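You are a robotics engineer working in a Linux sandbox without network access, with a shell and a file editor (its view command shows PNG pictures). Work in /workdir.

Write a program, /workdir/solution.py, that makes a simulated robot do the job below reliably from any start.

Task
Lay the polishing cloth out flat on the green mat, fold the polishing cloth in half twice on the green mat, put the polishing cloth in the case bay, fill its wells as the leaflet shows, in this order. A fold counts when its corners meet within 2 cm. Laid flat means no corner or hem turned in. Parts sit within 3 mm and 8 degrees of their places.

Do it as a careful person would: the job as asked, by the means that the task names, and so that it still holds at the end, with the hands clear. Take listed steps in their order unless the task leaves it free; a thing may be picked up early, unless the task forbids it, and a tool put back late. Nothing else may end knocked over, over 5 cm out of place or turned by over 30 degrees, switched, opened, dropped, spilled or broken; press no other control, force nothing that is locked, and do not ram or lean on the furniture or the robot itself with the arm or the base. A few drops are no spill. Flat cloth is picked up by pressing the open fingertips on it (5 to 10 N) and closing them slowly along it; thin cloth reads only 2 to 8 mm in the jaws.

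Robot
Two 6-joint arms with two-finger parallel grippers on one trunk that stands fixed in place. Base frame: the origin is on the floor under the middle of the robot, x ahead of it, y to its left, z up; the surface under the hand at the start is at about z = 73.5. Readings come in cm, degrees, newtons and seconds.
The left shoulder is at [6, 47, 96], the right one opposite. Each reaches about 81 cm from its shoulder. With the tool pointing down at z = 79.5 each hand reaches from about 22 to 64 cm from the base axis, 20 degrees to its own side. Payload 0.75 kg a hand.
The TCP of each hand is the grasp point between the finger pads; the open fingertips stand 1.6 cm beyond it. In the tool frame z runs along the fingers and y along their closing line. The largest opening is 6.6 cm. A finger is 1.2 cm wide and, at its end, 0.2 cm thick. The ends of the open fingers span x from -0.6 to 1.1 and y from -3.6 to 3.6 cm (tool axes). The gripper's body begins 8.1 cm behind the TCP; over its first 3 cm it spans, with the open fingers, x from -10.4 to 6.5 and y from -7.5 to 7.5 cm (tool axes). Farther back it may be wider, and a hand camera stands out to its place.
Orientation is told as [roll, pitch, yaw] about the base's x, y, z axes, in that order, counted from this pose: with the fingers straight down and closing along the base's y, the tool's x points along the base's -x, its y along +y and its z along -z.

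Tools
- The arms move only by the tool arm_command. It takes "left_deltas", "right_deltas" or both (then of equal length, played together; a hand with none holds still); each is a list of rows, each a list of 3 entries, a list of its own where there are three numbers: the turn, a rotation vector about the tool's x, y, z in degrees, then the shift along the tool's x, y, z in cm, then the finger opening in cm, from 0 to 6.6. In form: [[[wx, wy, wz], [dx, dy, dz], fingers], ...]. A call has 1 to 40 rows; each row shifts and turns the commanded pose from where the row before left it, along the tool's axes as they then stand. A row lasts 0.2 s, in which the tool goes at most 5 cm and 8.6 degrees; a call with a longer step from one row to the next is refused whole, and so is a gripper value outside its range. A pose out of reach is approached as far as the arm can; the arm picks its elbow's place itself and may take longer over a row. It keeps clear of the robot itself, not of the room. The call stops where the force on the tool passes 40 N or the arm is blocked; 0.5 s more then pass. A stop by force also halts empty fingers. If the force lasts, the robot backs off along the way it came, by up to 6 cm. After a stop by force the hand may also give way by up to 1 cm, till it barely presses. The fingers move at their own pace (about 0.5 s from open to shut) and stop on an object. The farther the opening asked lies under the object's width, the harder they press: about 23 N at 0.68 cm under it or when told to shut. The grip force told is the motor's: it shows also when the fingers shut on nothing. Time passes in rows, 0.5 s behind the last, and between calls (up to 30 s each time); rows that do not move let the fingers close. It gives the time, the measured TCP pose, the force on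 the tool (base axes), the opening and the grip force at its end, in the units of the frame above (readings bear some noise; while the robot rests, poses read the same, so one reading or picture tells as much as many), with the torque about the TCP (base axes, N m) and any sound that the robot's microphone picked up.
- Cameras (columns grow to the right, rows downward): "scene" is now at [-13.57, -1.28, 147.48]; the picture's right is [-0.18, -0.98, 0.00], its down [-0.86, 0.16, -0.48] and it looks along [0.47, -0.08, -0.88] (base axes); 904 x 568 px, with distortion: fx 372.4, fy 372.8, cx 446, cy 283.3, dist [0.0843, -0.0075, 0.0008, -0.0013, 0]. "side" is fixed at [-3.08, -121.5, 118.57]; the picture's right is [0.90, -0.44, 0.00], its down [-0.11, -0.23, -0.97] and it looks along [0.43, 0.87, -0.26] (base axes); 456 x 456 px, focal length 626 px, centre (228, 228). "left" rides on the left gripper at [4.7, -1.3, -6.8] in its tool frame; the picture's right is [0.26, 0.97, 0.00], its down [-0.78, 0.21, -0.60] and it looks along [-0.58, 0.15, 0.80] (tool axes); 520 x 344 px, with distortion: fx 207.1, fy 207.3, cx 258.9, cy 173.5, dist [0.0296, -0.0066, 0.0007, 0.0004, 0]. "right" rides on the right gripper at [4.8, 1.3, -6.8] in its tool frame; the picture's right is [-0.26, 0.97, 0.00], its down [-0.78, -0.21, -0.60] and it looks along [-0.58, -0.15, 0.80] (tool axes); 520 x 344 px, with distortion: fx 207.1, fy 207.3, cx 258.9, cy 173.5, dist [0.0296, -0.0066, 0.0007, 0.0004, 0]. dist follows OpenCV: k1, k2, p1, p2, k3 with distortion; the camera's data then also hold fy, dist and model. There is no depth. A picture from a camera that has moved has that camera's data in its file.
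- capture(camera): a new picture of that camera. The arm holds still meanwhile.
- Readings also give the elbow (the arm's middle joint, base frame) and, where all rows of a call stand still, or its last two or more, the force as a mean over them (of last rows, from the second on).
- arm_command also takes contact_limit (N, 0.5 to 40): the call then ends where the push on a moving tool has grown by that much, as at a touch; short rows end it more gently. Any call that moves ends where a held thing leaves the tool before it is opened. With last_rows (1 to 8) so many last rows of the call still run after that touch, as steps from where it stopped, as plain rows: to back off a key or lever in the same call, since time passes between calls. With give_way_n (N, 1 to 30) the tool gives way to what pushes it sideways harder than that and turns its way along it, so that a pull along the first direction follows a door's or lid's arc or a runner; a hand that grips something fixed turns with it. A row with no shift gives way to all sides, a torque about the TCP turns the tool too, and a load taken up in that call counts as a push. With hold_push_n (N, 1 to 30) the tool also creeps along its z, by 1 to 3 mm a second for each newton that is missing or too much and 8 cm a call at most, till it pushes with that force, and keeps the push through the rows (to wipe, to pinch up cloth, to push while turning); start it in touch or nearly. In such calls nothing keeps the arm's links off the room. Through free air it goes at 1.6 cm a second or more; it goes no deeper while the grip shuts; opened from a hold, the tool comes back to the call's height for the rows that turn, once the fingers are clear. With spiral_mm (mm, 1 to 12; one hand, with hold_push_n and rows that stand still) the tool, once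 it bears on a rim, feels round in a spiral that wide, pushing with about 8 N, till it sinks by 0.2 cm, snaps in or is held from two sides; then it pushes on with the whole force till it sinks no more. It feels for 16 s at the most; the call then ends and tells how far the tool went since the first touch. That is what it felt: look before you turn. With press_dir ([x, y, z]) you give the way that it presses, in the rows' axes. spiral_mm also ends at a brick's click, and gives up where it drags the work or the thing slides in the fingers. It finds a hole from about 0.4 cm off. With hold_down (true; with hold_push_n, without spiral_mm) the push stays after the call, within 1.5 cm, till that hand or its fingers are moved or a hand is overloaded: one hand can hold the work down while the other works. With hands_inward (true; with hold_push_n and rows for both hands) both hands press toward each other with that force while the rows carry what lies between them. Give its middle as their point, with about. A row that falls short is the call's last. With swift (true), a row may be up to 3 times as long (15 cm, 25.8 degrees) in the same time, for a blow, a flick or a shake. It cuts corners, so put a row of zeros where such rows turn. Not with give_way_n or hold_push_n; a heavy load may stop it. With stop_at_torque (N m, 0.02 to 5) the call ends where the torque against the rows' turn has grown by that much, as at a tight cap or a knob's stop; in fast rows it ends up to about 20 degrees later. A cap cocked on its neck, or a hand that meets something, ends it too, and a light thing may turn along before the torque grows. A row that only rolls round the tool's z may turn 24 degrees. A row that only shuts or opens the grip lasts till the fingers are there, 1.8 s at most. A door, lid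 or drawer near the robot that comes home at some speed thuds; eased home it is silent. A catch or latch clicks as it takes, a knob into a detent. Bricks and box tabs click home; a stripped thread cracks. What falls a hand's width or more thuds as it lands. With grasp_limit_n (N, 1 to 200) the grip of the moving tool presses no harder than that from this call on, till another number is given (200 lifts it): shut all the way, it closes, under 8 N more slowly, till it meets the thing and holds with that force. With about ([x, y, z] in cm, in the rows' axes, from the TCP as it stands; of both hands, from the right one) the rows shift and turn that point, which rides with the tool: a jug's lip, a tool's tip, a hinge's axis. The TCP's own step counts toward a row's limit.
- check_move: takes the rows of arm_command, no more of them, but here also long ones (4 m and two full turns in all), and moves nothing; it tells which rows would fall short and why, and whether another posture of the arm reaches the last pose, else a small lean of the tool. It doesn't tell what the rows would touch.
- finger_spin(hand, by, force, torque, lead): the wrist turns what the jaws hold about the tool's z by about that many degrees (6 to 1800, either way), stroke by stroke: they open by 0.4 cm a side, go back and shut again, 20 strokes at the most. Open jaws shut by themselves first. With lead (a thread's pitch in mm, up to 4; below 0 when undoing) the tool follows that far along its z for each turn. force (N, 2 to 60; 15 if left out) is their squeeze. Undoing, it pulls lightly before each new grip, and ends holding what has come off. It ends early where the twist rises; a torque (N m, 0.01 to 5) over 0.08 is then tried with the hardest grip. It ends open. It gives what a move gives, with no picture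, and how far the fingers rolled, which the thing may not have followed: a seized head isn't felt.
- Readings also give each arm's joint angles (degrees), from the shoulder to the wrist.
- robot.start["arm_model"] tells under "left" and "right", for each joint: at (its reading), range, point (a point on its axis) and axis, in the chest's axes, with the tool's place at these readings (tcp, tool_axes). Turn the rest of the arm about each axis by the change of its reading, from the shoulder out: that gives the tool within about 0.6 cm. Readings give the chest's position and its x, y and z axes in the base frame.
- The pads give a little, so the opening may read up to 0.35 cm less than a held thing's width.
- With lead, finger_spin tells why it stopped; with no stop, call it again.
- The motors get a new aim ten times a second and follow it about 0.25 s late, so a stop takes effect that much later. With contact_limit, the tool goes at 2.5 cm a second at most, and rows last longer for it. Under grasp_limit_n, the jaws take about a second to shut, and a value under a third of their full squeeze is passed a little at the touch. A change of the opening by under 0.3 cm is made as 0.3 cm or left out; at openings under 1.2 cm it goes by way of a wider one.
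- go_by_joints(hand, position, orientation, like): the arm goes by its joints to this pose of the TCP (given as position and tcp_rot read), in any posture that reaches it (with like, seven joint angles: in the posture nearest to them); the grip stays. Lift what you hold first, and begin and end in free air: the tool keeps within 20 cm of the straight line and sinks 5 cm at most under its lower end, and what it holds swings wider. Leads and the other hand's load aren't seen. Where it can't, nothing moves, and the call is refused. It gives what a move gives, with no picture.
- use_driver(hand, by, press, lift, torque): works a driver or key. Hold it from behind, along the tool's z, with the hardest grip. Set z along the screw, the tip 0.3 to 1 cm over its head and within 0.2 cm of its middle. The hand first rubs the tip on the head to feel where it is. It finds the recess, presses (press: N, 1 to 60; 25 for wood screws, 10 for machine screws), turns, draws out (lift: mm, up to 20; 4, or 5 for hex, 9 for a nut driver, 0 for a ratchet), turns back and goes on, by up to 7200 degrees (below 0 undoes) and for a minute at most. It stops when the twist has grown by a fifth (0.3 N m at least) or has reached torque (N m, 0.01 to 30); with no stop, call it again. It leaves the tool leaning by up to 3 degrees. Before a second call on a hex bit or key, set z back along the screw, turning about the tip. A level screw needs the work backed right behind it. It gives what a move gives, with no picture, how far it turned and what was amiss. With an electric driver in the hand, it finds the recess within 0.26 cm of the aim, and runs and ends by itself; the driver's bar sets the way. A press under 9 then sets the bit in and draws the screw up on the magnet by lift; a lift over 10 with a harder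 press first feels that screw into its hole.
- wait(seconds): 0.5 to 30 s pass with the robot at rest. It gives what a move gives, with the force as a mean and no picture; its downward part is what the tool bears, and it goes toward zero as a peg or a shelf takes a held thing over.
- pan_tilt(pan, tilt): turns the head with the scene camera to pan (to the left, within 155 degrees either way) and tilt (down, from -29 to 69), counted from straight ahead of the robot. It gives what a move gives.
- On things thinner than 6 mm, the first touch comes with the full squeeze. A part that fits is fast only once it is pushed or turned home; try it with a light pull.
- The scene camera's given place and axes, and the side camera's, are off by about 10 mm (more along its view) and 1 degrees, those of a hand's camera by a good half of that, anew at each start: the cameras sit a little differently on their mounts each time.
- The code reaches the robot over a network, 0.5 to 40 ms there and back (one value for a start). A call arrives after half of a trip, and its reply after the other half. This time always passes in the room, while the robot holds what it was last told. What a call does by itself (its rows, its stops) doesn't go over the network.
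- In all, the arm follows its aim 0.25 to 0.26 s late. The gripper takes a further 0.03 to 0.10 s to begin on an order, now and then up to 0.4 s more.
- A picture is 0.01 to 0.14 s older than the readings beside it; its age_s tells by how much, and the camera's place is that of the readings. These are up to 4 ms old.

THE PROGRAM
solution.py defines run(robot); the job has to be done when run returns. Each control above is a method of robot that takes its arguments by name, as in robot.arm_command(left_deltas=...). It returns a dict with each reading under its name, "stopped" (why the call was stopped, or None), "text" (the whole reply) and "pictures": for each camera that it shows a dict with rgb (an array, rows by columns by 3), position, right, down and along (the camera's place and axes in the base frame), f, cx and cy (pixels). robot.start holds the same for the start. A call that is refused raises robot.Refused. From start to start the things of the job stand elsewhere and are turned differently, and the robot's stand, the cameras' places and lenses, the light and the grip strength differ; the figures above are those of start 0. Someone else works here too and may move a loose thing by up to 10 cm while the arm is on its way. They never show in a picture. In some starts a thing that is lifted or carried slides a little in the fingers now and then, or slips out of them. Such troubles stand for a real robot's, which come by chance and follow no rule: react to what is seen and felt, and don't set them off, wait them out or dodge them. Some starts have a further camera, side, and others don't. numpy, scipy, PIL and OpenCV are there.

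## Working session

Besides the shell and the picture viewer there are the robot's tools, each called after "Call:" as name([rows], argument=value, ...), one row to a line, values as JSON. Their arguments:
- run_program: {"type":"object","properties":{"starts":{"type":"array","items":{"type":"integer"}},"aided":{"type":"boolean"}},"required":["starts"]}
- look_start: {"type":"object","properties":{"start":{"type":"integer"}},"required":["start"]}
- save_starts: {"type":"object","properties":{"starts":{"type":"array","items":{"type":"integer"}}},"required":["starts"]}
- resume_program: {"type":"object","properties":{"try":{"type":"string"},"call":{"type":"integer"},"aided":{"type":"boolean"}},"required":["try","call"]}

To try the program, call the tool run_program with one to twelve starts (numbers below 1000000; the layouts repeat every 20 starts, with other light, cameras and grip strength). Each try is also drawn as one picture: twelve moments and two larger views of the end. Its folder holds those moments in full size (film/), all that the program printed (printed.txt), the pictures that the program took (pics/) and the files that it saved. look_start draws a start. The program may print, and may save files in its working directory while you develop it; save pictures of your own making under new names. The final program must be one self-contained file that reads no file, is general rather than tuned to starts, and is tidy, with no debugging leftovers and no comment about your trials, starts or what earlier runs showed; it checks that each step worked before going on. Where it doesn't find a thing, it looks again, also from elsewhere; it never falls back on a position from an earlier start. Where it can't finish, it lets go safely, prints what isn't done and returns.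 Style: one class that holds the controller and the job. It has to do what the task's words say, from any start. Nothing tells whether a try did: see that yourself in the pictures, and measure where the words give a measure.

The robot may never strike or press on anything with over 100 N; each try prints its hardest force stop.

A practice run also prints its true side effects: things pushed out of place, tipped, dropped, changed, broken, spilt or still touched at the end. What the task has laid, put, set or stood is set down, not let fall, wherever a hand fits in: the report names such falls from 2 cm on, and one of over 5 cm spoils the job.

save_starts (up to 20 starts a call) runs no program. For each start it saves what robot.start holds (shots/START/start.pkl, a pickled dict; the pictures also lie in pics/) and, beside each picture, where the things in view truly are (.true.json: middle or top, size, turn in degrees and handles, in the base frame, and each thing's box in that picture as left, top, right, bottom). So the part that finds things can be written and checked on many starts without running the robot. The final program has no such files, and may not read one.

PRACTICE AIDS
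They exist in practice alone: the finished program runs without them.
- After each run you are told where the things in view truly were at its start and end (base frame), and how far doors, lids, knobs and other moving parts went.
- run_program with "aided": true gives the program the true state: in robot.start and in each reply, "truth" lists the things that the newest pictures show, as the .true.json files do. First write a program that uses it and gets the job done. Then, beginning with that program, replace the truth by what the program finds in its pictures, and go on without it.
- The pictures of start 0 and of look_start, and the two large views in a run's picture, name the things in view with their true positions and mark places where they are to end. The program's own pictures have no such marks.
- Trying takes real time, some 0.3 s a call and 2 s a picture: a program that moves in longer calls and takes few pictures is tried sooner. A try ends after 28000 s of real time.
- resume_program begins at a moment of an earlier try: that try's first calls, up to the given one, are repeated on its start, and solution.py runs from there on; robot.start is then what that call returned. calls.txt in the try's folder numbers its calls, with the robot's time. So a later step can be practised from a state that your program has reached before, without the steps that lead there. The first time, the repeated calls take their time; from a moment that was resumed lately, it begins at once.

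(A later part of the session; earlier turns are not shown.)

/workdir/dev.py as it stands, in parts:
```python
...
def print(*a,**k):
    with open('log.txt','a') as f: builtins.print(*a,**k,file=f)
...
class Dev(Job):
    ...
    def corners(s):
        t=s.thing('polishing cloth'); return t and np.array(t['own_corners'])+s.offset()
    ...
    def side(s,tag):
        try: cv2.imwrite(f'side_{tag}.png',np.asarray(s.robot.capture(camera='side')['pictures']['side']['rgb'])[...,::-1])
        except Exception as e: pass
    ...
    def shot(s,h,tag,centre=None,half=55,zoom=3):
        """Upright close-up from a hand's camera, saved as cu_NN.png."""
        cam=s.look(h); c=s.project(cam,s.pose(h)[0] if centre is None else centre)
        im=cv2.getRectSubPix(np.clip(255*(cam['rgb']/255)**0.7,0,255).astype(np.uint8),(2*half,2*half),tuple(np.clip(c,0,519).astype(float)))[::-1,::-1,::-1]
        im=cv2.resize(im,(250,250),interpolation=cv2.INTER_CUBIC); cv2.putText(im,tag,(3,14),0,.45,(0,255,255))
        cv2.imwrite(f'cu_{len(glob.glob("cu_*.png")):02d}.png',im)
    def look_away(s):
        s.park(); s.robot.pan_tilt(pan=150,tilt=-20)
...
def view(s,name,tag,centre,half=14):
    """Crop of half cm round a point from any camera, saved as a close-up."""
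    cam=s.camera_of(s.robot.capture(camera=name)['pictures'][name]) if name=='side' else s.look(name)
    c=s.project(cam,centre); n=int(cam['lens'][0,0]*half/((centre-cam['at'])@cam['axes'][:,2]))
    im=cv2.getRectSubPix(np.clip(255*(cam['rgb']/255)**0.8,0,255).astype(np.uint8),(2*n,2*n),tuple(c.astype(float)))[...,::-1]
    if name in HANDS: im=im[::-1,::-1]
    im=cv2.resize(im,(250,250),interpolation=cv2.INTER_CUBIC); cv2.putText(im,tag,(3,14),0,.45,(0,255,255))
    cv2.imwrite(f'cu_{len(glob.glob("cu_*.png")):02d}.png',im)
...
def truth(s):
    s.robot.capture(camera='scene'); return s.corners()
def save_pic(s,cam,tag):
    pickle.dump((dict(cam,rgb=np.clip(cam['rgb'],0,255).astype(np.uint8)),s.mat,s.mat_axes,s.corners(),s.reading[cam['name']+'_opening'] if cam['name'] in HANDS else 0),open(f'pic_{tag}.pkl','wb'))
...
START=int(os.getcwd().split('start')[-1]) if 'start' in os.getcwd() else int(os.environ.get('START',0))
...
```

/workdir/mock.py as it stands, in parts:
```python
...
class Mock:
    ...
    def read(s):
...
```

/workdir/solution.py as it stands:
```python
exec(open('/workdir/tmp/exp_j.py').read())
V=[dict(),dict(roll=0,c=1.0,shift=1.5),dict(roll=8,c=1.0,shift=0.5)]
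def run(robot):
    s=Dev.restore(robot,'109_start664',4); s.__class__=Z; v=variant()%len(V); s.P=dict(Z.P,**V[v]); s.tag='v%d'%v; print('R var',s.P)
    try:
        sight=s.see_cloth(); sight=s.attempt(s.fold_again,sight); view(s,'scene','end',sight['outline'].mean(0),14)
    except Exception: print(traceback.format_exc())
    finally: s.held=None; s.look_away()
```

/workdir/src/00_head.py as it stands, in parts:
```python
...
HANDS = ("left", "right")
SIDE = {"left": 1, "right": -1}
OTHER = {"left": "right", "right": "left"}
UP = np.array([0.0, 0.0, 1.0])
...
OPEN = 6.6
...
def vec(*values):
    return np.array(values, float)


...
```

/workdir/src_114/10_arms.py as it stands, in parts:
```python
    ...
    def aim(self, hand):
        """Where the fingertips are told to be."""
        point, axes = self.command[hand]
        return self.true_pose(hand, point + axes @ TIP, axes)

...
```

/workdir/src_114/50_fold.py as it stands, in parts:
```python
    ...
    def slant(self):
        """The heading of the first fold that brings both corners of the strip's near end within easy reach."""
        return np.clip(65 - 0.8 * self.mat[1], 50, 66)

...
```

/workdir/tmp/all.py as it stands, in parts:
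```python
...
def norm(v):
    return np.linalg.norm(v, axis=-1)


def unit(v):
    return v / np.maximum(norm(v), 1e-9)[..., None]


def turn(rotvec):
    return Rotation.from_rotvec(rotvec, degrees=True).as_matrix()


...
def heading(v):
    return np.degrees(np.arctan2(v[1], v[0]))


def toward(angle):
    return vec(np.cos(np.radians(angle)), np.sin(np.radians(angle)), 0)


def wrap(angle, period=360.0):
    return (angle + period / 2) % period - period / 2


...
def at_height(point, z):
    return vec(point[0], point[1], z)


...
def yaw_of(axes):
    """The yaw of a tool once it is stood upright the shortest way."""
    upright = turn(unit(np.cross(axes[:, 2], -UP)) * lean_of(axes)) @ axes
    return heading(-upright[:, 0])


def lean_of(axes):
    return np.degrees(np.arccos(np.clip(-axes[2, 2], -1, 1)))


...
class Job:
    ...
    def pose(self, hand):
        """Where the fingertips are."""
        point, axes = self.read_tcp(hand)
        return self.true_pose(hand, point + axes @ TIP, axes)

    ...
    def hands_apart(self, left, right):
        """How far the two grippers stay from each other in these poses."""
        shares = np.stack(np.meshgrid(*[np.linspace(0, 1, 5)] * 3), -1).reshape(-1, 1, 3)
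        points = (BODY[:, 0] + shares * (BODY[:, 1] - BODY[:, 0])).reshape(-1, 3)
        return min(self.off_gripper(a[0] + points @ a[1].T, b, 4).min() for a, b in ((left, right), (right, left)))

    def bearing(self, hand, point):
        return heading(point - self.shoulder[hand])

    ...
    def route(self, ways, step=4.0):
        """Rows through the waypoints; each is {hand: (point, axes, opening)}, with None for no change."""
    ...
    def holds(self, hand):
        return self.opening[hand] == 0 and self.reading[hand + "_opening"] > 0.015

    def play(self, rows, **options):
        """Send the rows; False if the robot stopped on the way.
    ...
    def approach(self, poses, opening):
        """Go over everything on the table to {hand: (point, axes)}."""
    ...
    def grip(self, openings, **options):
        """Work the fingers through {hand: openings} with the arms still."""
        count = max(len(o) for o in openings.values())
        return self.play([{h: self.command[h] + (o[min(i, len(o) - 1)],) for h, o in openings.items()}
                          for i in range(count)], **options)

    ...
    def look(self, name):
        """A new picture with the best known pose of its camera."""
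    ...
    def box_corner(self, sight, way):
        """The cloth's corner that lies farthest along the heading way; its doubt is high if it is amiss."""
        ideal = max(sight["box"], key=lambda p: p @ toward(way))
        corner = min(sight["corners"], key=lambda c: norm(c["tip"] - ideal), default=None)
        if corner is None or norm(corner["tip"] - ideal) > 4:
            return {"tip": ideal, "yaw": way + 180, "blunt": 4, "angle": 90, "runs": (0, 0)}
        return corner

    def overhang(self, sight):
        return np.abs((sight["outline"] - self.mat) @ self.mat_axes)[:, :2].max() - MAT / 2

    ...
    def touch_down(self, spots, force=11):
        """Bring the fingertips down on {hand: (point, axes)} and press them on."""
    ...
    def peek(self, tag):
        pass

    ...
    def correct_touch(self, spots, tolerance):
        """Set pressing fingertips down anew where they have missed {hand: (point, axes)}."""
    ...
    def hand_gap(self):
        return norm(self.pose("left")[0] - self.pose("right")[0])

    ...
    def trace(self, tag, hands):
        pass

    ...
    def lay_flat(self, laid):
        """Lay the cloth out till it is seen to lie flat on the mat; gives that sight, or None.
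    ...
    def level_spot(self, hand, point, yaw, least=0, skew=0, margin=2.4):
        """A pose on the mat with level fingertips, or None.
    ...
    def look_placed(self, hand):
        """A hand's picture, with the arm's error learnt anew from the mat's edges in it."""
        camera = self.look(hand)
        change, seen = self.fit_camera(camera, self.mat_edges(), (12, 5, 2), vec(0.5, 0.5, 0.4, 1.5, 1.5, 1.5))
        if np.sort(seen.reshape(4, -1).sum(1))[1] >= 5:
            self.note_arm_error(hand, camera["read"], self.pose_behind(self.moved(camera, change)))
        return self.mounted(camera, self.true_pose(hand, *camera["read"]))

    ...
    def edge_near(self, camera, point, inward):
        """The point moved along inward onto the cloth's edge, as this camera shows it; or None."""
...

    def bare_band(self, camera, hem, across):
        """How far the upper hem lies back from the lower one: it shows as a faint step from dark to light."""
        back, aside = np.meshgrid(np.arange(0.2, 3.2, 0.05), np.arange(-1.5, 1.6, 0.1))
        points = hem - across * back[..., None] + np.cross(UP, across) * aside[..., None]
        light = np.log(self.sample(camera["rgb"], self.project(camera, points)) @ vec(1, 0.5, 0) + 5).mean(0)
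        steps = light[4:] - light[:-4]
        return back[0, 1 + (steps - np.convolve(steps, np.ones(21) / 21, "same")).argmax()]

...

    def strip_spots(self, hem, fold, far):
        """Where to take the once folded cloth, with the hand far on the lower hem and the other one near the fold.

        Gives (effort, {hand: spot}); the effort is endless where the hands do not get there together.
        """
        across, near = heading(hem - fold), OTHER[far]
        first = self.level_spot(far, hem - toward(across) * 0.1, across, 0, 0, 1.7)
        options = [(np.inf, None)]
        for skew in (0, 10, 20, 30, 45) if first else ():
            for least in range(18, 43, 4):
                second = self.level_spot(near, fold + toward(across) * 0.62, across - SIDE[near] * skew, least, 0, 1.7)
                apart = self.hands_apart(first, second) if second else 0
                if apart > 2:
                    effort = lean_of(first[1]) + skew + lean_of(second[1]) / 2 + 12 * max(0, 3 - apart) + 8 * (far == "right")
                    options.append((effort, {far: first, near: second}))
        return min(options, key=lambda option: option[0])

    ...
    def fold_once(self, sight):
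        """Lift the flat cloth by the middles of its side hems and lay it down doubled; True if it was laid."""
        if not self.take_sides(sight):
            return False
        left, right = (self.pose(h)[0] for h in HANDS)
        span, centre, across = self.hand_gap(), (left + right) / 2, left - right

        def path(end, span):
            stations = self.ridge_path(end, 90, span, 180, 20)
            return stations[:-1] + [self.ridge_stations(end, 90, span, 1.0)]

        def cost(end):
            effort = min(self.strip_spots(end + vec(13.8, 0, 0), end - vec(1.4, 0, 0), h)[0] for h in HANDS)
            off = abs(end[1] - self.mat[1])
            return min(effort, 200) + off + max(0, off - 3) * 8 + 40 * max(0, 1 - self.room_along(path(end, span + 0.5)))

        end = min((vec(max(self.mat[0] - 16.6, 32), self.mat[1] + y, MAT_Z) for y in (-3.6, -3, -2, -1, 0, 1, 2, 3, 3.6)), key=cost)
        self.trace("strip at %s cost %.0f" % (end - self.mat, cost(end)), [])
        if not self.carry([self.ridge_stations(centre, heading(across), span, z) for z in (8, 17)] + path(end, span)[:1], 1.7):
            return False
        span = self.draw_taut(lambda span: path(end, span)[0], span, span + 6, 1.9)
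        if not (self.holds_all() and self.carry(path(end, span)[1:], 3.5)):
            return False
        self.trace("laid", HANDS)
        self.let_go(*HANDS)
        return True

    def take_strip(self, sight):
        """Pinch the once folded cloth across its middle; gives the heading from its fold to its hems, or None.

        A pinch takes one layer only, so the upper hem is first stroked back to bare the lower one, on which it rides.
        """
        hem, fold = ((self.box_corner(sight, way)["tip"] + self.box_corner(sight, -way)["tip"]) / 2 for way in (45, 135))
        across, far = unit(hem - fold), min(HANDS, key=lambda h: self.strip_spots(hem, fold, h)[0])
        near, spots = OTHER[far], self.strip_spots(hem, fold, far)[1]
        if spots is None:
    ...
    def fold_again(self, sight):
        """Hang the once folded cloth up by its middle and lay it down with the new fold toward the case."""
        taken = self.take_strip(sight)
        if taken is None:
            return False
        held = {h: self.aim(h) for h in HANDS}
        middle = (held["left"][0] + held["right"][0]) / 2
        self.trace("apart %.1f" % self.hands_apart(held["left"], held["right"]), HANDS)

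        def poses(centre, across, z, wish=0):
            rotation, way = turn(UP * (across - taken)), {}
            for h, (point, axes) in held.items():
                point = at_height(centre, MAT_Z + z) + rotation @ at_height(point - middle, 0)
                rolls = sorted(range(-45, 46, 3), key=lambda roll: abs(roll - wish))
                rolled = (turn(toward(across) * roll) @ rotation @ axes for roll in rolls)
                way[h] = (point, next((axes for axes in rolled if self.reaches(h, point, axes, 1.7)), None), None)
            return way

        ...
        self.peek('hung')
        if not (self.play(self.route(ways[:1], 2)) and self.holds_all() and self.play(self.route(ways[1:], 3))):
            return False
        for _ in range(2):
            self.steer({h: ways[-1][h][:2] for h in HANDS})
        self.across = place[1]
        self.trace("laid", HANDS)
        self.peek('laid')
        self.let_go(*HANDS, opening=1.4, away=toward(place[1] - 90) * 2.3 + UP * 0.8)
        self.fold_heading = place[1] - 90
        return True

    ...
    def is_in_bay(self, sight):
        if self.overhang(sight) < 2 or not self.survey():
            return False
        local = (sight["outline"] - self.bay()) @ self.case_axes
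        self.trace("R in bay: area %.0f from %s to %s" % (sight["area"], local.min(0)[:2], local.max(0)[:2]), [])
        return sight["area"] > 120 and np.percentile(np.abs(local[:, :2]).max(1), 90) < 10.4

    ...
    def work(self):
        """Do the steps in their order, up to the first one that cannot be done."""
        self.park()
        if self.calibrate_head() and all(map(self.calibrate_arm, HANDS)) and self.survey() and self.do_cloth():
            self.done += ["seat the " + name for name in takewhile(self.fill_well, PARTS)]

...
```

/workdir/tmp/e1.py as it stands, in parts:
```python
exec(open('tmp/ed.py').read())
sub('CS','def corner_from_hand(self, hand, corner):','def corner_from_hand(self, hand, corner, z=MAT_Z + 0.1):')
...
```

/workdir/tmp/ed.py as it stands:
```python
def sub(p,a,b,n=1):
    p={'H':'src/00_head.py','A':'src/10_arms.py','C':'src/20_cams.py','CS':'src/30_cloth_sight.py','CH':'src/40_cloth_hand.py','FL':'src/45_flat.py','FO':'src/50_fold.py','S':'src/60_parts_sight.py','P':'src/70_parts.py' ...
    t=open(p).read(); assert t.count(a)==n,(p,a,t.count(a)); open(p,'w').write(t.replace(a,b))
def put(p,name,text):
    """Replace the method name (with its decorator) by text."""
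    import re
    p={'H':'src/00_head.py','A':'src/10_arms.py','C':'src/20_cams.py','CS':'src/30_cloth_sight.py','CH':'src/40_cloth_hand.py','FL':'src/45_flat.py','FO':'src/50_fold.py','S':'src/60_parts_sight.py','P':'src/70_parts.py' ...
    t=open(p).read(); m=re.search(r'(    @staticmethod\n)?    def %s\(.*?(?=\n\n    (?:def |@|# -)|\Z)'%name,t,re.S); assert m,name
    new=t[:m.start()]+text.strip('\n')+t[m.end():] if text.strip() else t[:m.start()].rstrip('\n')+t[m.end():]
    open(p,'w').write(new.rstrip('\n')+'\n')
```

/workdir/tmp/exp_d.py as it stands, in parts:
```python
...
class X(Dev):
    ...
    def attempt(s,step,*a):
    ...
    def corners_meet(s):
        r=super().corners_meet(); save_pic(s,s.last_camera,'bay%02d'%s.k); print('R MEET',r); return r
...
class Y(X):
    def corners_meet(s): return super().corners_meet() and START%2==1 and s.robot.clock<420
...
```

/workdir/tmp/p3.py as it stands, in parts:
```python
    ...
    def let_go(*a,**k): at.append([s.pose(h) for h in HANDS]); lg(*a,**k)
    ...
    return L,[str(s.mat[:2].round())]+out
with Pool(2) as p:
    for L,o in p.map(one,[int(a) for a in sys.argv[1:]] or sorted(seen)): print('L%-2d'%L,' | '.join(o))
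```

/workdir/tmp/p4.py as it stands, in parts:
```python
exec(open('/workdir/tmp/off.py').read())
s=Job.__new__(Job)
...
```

View /workdir/tmp/m.png

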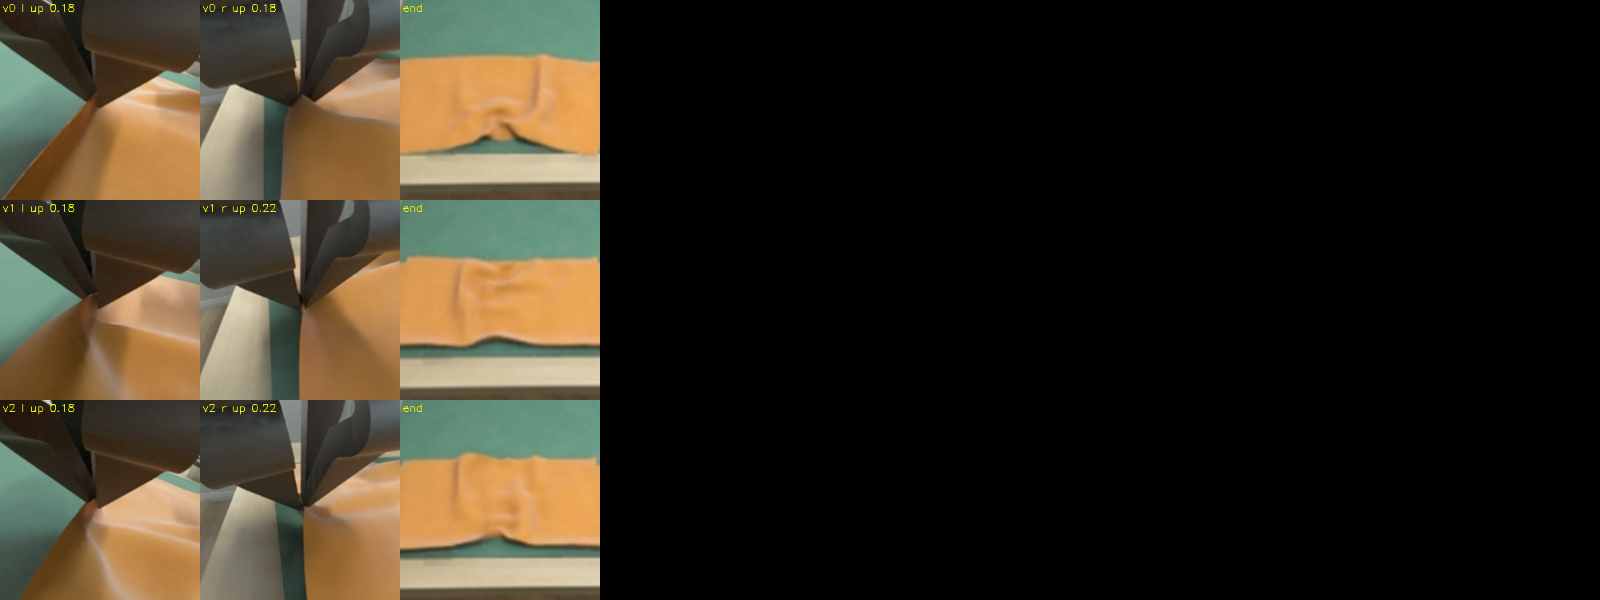

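```bash
cd /workdir && python3 - <<'E'
exec(open('tmp/ed.py').read())
put('FO','bare_band','')
put('FO','strip_spots','''
    BITE, GAP, SHIFT, TILT = 1.0, 4.0, 1.0, 4

    def sweep_spot(self, hand, edge, inward, least):
        """A pose astride an edge of the cloth that leans along that edge, with the outer fingertip a little lower."""
        out = self.bearing(hand, edge)
        spot = self.level_spot(hand, edge + inward * self.BITE, out + wrap(heading(inward) + 90 - out, 180), least, 20, 1.7)
        return spot and (spot[0], turn(np.cross(inward, UP) * self.TILT) @ spot[1])

    def strip_spots(self, edges):
        """Where the hands take the once folded cloth's {hand: (edge, inward)} without meeting each other.

        Gives (effort, {hand: spot}); the effort is endless where they do not get there together.
        """
        for least in (28, 32, 36):
            spots = {h: self.sweep_spot(h, *edges[h], least) for h in HANDS}
            if None not in spots.values() and self.hands_apart(*spots.values()) > 1:
                return sum(lean_of(axes) + 60 * abs(np.cross(axes[:, 1], edges[h][1])[2]) for h, (_, axes) in spots.items()), spots
        return np.inf, None

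    def strip_edges(self, hem, fold):
        """The middles of the strip's hems and fold, shared between the hands the easier way, as {hand: (edge, inward)}."""
        across = unit(hem - fold)
        return min(({h: (hem, -across), OTHER[h]: (fold, across)} for h in HANDS), key=lambda edges: self.strip_spots(edges)[0])
''')
sub('FO','''            effort = min(self.strip_spots(end + vec(13.8, 0, 0), end - vec(1.4, 0, 0), h)[0] for h in HANDS)
''','''            effort = self.strip_spots(self.strip_edges(end + vec(13.8, 0, 0), end - vec(1.4, 0, 0)))[0]
''')
sub('FO',"max(self.mat[0] - 16.6, 32)","max(self.mat[0] - 15.2, 32)")
put('FO','take_strip','''
    def sweep(self, spots, inward):
        """Press the open fingers on {hand: (point, axes)}, sweep the cloth's edge in between them and lift it a little.

        The outer fingertip slides on the mat and so gets under all layers; the hand leans inward against its friction.
        """
        self.touch_down(spots)
        self.correct_touch(spots, 0.35)
        self.trace("down off %s" % [(self.pose(h)[0] - spots[h][0]).round(2) for h in spots], spots)
        aims = {h: self.aim(h) for h in spots}
        self.play(self.route([{h: (point + inward[h] * self.SHIFT * (1 - share), axes, self.GAP * share)
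                               for h, (point, axes) in aims.items()} for share in (0.75, 0.5, 0.3, 0, 0, 0)]))
        self.trace("swept off %s" % [(self.pose(h)[0] - spots[h][0]).round(2) for h in spots], spots)
        self.play(self.route([{h: (point + inward[h] * 0.2 + UP * 3.5, axes, 0) for h, (point, axes) in spots.items()}], 0.8))
        self.grip({h: [0] for h in spots})
        self.trace("pinch", spots)
        self.peek("up")
        return all(map(self.holds, spots))

    def take_strip(self, sight):
        """Take the once folded cloth across its middle; gives the heading from its fold to its hems, or None."""
        hem, fold = ((self.box_corner(sight, way)["tip"] + self.box_corner(sight, -way)["tip"]) / 2 for way in (45, 135))
        edges = self.strip_edges(hem, fold)
        spots = self.strip_spots(edges)[1]
        if spots is None:
            return None
        self.trace("R spots %s" % ["%.0f/%.0f" % (yaw_of(a), lean_of(a)) for _, a in spots.values()], [])
        self.approach({h: (point + vec(0, 7 * SIDE[h], 12), axes) for h, (point, axes) in spots.items()}, OPEN)
        for h in HANDS:
            self.look_placed(h)
        for _ in range(2):
            hands = [h for h in HANDS if not self.holds(h)]
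            self.play(self.route([{h: (spots[h][0] + UP * 4.5, spots[h][1], self.GAP) for h in hands}] * 3, 3))
            for h in hands:
                edge = self.edge_near(self.look(h), *edges[h])
                spots[h] = (spots[h][0] + (0 if edge is None else edge - edges[h][0]), spots[h][1])
                edges[h] = (edges[h][0] if edge is None else edge, edges[h][1])
            if self.sweep({h: spots[h] for h in hands}, {h: edges[h][1] for h in hands}):
                return heading(hem - fold)
        return None
''')
sub('FO','''        middle = (held["left"][0] + held["right"][0]) / 2
''','''        middle = (held["left"][0] + held["right"][0]) / 2
        near = min(HANDS, key=lambda h: held[h][0] @ toward(taken))
        held[near] = (held[near][0], turn(toward(taken - 90) * 20) @ held[near][1])
''')
sub('FO',"self.let_go(*HANDS, opening=1.4, away=toward(place[1] - 90) * 2.3 + UP * 0.8)","self.let_go(*HANDS, opening=1.6, away=toward(place[1] - 90) * 1.2 + UP * 0.8)")
E
cat tmp/p3.py | head -30; cat tmp/off.py
```

```text
import sys; sys.path.insert(0,'/workdir')
import mock
from mock import *
from multiprocessing import Pool
seen=pickle.load(open('/workdir/tmp/seen.pkl','rb'))
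def one(L):
    s=mock_job(seen[L],[1]); s.trace=lambda *a:None; out=[]; stat={}; plays=[]
    s.corner_from_hand=lambda h,c,z=0:c; s.tail_corners=lambda cam,told:told; s.layer_left=lambda c:False; s.look_placed=s.look=lambda h:None
    play,carry=s.play,s.carry
    def pl(rows,**o):
        ap=[]; plays.append(ap)
        for r in rows:
            P={h:(s.true_pose(h,r[h][0]+r[h][1]@TIP,r[h][1]) if h in r else s.pose(h)) for h in HANDS}
            stat['apart']=min(stat.get('apart',99),s.hands_apart(*P.values())); stat['clear']=min(stat.get('clear',99),*[s.clearance(*P[h],3) for h in HANDS])
            ap.append(s.hands_apart(*P.values()))
            for h in HANDS: stat['lean'+h[0]]=max(stat.get('lean'+h[0],0),lean_of(P[h][1])); stat['yaw'+h[0]]=max(stat.get('yaw'+h[0],0),abs(wrap(yaw_of(P[h][1])-s.bearing(h,P[h][0]))))
        return play(rows,**o)
    s.play=pl
    def sides(sight):
        s.approach({h:s.level_spot(h,s.mat+vec(-1,13.8*SIDE[h],0),-90*SIDE[h]-13,0,30) for h in HANDS},0); return True
    s.take_sides=sides; lg=s.let_go; at=[]
    def let_go(*a,**k): at.append([s.pose(h) for h in HANDS]); lg(*a,**k)
    s.let_go=let_go
    r=s.fold_once(None); out.append('F1 %s '%r+' '.join('%s %.0f'%kv for kv in stat.items())); stat.clear(); s.park(); stat.clear(); plays.clear()
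    if not r: return L,out
    phi=s.slant(); a,b=toward(phi),toward(phi-90); end=(at[0][0][0]+at[0][1][0])/2; F=at_height(end-15*a-1.7*b,MAT_Z); H=F+15*b
    s.box_corner=lambda sight,way:{'tip':F if abs(wrap(way-phi-135))<1 else H,'yaw':way+180}
    r=s.fold_again(None); out.append('H %s F2 %s '%((H-s.mat)[:2].round(),r)+' '.join('%s %.1f'%kv for kv in stat.items()))
    if r:
        p=at[-1][1][0]; out.append('end %s %s'%((p-s.mat)[:2].round(),['%.0f/%.0f'%(yaw_of(x),lean_of(x)) for _,x in at[-1]]))
import sys; sys.path.insert(0,'/workdir')
import os; os.chdir('/workdir/tmp/mock')
from dev import *
from builtins import print
def load(run,k):
    s=Job.__new__(Job); d,n,t=pickle.load(open(f'/workdir/runs/{run}/state_{k:02d}.pkl','rb')); s.__dict__.update(d); s.truth=t
    tag,cam,_,_,c,th=pickle.load(open(f'/workdir/runs/{run}/snap_{k:02d}.pkl','rb')); cam['rgb']=cam['rgb'].astype(np.float32)
    o=s.cloth_outline(cam) or s.cloth_outline(cam,s.bay(),FLOOR_Z+.6)
    return s,o and s.sight_of(o),cam
```

```bash
cd /workdir && python3 - <<'E'
t=open('tmp/p3.py').read()
a=t.index("    phi=s.slant()"); b=t.index("with Pool") if "with Pool" in t else None
print(t[a:])
E
```

```text
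    phi=s.slant(); a,b=toward(phi),toward(phi-90); end=(at[0][0][0]+at[0][1][0])/2; F=at_height(end-15*a-1.7*b,MAT_Z); H=F+15*b
    s.box_corner=lambda sight,way:{'tip':F if abs(wrap(way-phi-135))<1 else H,'yaw':way+180}
    r=s.fold_again(None); out.append('H %s F2 %s '%((H-s.mat)[:2].round(),r)+' '.join('%s %.1f'%kv for kv in stat.items()))
    if r:
        p=at[-1][1][0]; out.append('end %s %s'%((p-s.mat)[:2].round(),['%.0f/%.0f'%(yaw_of(x),lean_of(x)) for _,x in at[-1]]))
        m=p+vec(14.3,6.6,0); sp=s.level_spot('right',m-vec(.7,0,0),90,0,10); out.append('stow %s'%(sp and '%.0f/%.0f'%(yaw_of(sp[1]),lean_of(sp[1]))))
    out.append('; '.join('%d: %.1f@%d/%d'%(i,min(a),np.argmin(a),len(a)) for i,a in enumerate(plays) if a and min(a)<1.5))
    return L,[str(s.mat[:2].round())]+out
with Pool(2) as p:
    for L,o in p.map(one,[int(a) for a in sys.argv[1:]] or sorted(seen)): print('L%-2d'%L,' | '.join(o))
```

```bash
cd /workdir && python3 - <<'E'
t=open('tmp/p3.py').read()
a=t.index("    phi=s.slant()"); b=t.index("    out.append('; '")
t=t[:a]+'''    end=at_height((at[0][0][0]+at[0][1][0])/2,MAT_Z); F=end-vec(1.2,0,0); H=F+vec(15.1,0,0)
    s.box_corner=lambda sight,way:{'tip':H if abs(way)==45 else F,'yaw':way+180}; s.edge_near=lambda c,e,i:e
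    s.trace=lambda tag,h:out.append(tag[2:]) if tag.startswith('R ') else None
    r=s.fold_again(None); out.append('F %s F2 %s '%((F-s.mat)[:2].round(),r)+' '.join('%s %.1f'%kv for kv in stat.items()))
'''+t[b:]
t=t.replace("out.append('F1 %s '%r+' '.join('%s %.0f'%kv for kv in stat.items()))","out.append('F1 %s '%r+'clear %.0f'%stat['clear'])").replace("<1.5","<0.9")
open('tmp/p4.py','w').write(t)
E
time python3 tmp/p4.py
```

```text
L0  [53.  7.] | F1 True clear 1 | spots ['-89/32', '91/32'] | square at [-4.5 -4.   0. ] 0 cost 9 rolls [ 0. -9.] | F [-16.   0.] F2 True apart 1.2 clear 6.2 leanl 32.2 yawl 60.9 leanr 52.3 yawr 46.0 | 
L1  [53. 18.] | F1 True clear 2 | spots ['-89/32', '91/34'] | square at [ -6.03 -11.98   0.  ] 0 cost 11 rolls [12. -9.] | F [-16.  -2.] F2 True apart 1.2 clear 0.5 leanl 32.2 yawl 62.7 leanr 59.6 yawr 43.7 | 
L2  [45. 12.] | F1 True clear 5 | spots ['-89/32', '91/32'] | square at [-0.01 -8.    0.  ] 0 cost 8 rolls [ 9. -9.] | F [-14.  -0.] F2 True apart 1.2 clear 6.1 leanl 32.2 yawl 60.2 leanr 57.8 yawr 42.0 | 
L3  [45.  6.] | F1 True clear 2 | spots ['-89/32', '91/32'] | square at [ 0. -2.  0.] 0 cost 7 rolls [ 6. -9.] | F [-15.  -0.] F2 True apart 1.1 clear 9.1 leanl 32.3 yawl 59.8 leanr 57.8 yawr 42.3 | 
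L4  [51.  3.] | F1 True clear 3 | spots ['-89/32', '91/32'] | square at [-4.5  2.   0. ] 0 cost 9 rolls [-3. -9.] | F [-16.  -0.] F2 True apart 1.1 clear 7.7 leanl 35.2 yawl 62.1 leanr 57.8 yawr 43.0 | 
L5  [55. 17.] | F1 True clear 1 | spots ['-89/28', '92/42'] | square at [ -7.32 -14.09   0.  ] 0 cost 13 rolls [-18. -21.] | F [-16.  -3.] F2 True apart 1.7 clear 2.1 leanl 46.2 yawl 60.6 leanr 58.3 yawr 49.9 | 
L6  [46.  8.] | F1 True clear 2 | spots ['-89/32', '91/32'] | square at [ 0.05 -2.    0.  ] 0 cost 7 rolls [ 9. -9.] | F [-15.  -0.] F2 True apart 1.2 clear 8.3 leanl 32.2 yawl 62.5 leanr 60.5 yawr 42.3 | 
L7  [49. -5.] | F1 True clear 2 | spots ['-91/32', '89/32'] | square at [-6. -6.  0.] 0 cost 6 rolls [18. 15.] | F [-17.  -0.] F2 True apart 1.2 clear 3.3 leanl 39.2 yawl 45.3 leanr 59.1 yawr 50.7 | 
L8  [48.  3.] | F1 True clear 5 | spots ['-89/32', '91/32'] | square at [0. 2. 0.] 0 cost 7 rolls [ 0. -9.] | F [-16.   3.] F2 True apart 1.1 clear 12.4 leanl 32.2 yawl 62.3 leanr 57.8 yawr 44.2 | 
L9  [43.  6.] | F1 True clear 2 | spots ['-89/32', '91/32'] | square at [-1.53 -1.98  0.  ] 0 cost 7 rolls [15. -6.] | F [-13.   3.] F2 True apart 1.2 clear 5.6 leanl 32.2 yawl 58.3 leanr 57.8 yawr 38.7 | 
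L10 [45. 10.] | F1 True clear 1 | spots ['-89/32', '91/32'] | square at [ 0.12 -8.    0.  ] 0 cost 8 rolls [  0. -12.] | F [-14.   2.] F2 True apart 1.2 clear 1.8 leanl 32.2 yawl 57.9 leanr 57.8 yawr 43.9 | 
L11 [50. 15.] | F1 True clear 3 | spots ['-89/32', '91/32'] | square at [-4.39 -8.06  0.  ] 0 cost 10 rolls [-3. -9.] | F [-17.  -0.] F2 True apart 1.2 clear 5.4 leanl 35.2 yawl 63.0 leanr 57.8 yawr 41.4 | 
L12 [51. 11.] | F1 True clear 2 | spots ['-89/32', '91/32'] | square at [-3.02 -7.99  0.  ] 0 cost 9 rolls [-6. -9.] | F [-16.  -0.] F2 True apart 1.2 clear 3.9 leanl 38.2 yawl 60.4 leanr 57.8 yawr 45.9 | 
L13 [52. 12.] | F1 True clear 3 | spots ['-89/32', '91/32'] | square at [-3.06 -7.98  0.  ] 0 cost 9 rolls [-3. -9.] | F [-17.   0.] F2 True apart 1.2 clear 3.6 leanl 35.2 yawl 62.0 leanr 60.5 yawr 46.3 | 
L14 [46. 17.] | F1 True clear 1 | spots ['-89/28', '91/36'] | square at [ -5.95 -14.02   0.  ] -15 cost 15 rolls [  3. -15.] | F [-15.   1.] F2 True apart 1.2 clear 0.8 leanl 28.3 yawl 71.5 leanr 55.8 yawr 29.6 | 
L15 [53. 11.] | F1 True clear 1 | spots ['-89/32', '91/32'] | square at [-3.04 -7.99  0.  ] 0 cost 9 rolls [-6. -9.] | F [-17.   1.] F2 True apart 1.2 clear 1.6 leanl 38.2 yawl 61.2 leanr 57.8 yawr 47.1 | 
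L16 [51.  7.] | F1 True clear 5 | spots ['-89/32', '91/32'] | square at [-3.01 -3.99  0.  ] 0 cost 9 rolls [-9. -9.] | F [-16.  -0.] F2 True apart 1.2 clear 6.6 leanl 41.2 yawl 60.0 leanr 55.0 yawr 44.9 | 
L17 [47.  6.] | F1 True clear 2 | spots ['-89/32', '91/32'] | square at [ 0.02 -2.    0.  ] 0 cost 7 rolls [ 9. -9.] | F [-16.   1.] F2 True apart 1.1 clear 8.7 leanl 32.2 yawl 60.6 leanr 57.8 yawr 43.8 | 
L18 [51.  2.] | F1 True clear 5 | spots ['-89/32', '91/32'] | square at [-3.01  1.98  0.  ] 0 cost 8 rolls [-3. -6.] | F [-16.  -0.] F2 True apart 1.1 clear 10.4 leanl 35.2 yawl 61.4 leanr 60.5 yawr 44.1 | 
L19 [48.  1.] | F1 True clear 5 | spots ['-89/32', '91/32'] | square at [-4.52  1.96  0.  ] 0 cost 8 rolls [ 3. -6.] | F [-17.  -0.] F2 True apart 1.1 clear 10.3 leanl 32.2 yawl 57.8 leanr 57.8 yawr 41.0 | 
real	0m37.434s
user	1m7.885s
sys	0m0.262s
```

```bash
cd /workdir && cat > tmp/exp_k.py <<'E'
exec(open('/workdir/tmp/exp_d.py').read().split('class Y')[0])
VAR={}
class Z(X):
    LIMIT=215
    def rel(s,c,origin=None):
        if c is None: return None
        c=c[s.order]; return (c-(at_height(c.mean(0),MAT_Z) if origin is None else origin)).round(1).tolist()
    def trace(s,tag,hands):
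        if tag=='pinch' and getattr(s,'inF2',0): print('R p',*['%s%.2f'%(h[0],s.reading[h+'_opening']) for h in hands])
        super().trace(tag,hands)
    def peek(s,tag):
        if not getattr(s,'inF2',0): return
        far=max(HANDS,key=lambda h:s.pose(h)[0][0])
        if tag=='up': s.shot(far,'%d %s up %.2f'%(START,far[0],s.reading[far+'_opening']),half=150); save_pic(s,s.look(far),'up%d'%s.robot.n)
        if tag=='hung':
            print('TRUE hung',s.rel(truth(s),s.pose(far)[0]),'span %.1f'%s.hand_gap()); s.side('hung%d'%s.k)
            for h in HANDS: s.shot(h,'%s hung %.2f'%(h[0],s.reading[h+'_opening']),half=170)
        if tag=='laid': view(s,'scene','laid',s.pose(far)[0]+vec(-6,6,0),14); print('TRUE laid',s.rel(s.corners()))
    def do_cloth(s):
        s.__dict__.update(VAR.get(START,{}))
        sight=s.lay_flat(0); s.LIMIT=1e9; s.fold_heading=-90; sight=s.attempt(s.fold_once,sight); s.inF2=1
        c=s.corners(); o=np.argsort(c[:,1]); s.order=np.r_[o[:2][np.argsort(c[o[:2],2])],o[2:][np.argsort(c[o[2:],2])]]; print('TRUE strip',s.rel(c))
        print('R var',*VAR.get(START,{}).values(),'gaps %.1f %.1f'%(norm(c[o[0]]-c[o[1]]),norm(c[o[2]]-c[o[3]])))
        if 415<sight['area']<465: sight=s.attempt(s.fold_again,sight); print('TRUE end',s.rel(s.corners())); view(s,'scene','end',sight['outline'].mean(0),11)
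        s.inF2=0
        for bite in (2.0,2.4):
            if 190<sight['area']<275 and s.overhang(sight)<2: sight=s.attempt(s.stow_cloth,sight,bite); print('TRUE bay',s.rel(s.corners())); view(s,'scene','bay',sight['outline'].mean(0),11)
        s.is_in_bay(sight) and s.corners_meet()
        return False
def run(robot):
    s=Dev(robot); s.__class__=Z
    try: s.work()
    except Timeout: print('R timeout')
    except Exception: print(traceback.format_exc())
    finally: s.held=None; s.look_away()
E
cp tmp/exp_k.py solution.py; cat >> solution.py <<'E'
for i,k in enumerate([780,782,783,784,786,787,790,791,793,796,797,799]): VAR[k]=(dict(BITE=1.0,GAP=4.0,SHIFT=1.0),dict(BITE=0.8,GAP=3.0,SHIFT=1.2))[i%2]
E
START=780 python3 mock.py 109_start667 3,4,5,5,6,6; grep -a "^R\|TRUE" tmp/mock/log.txt | cut -c1-140
```

```text
117 calls; 70 lines
no traceback
R flat@3 a866 lnrf [29.5 29.3 29.  29.6] diag [41.3 41.7] z [0.1 0.1 0.2 0.5] top 0.5 over -1.0 #0
R fold_once True 0.20/0.20 a447 [15.3 30.2]  @29 #1
TRUE strip [[-0.3, -14.4, 0.1], [-0.2, -14.9, 0.6], [0.3, 14.6, 0.1], [0.4, 14.8, 0.2]]
R var 1.0 4.0 1.0 gaps 0.7 0.2
R p l0.20 r0.20
TRUE hung [[0.1, -14.5, -17.9], [0.2, -15.0, -17.4], [0.7, 14.5, -17.9], [0.8, 14.7, -17.8]] span 12.8
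TRUE laid [[-0.3, -14.4, 0.1], [-0.2, -14.9, 0.6], [0.3, 14.6, 0.1], [0.4, 14.8, 0.2]]
R fold_again True 0.20/0.20 a230 [15.4 15.9] SP 1.42 @52 #2
TRUE end [[-0.2, -0.1, 0.3], [-0.2, -0.3, 0.1], [0.8, -0.3, 0.5], [-0.3, 0.6, 0.5]]
R stow_cloth False 0.20 a229 [15.6 15.8] SP 1.12 @89 #3
TRUE bay [[-0.1, -0.1, 0.5], [0.0, -0.3, 0.3], [0.6, 0.2, 0.7], [-0.5, 0.2, 0.9]]
R MEET False
```

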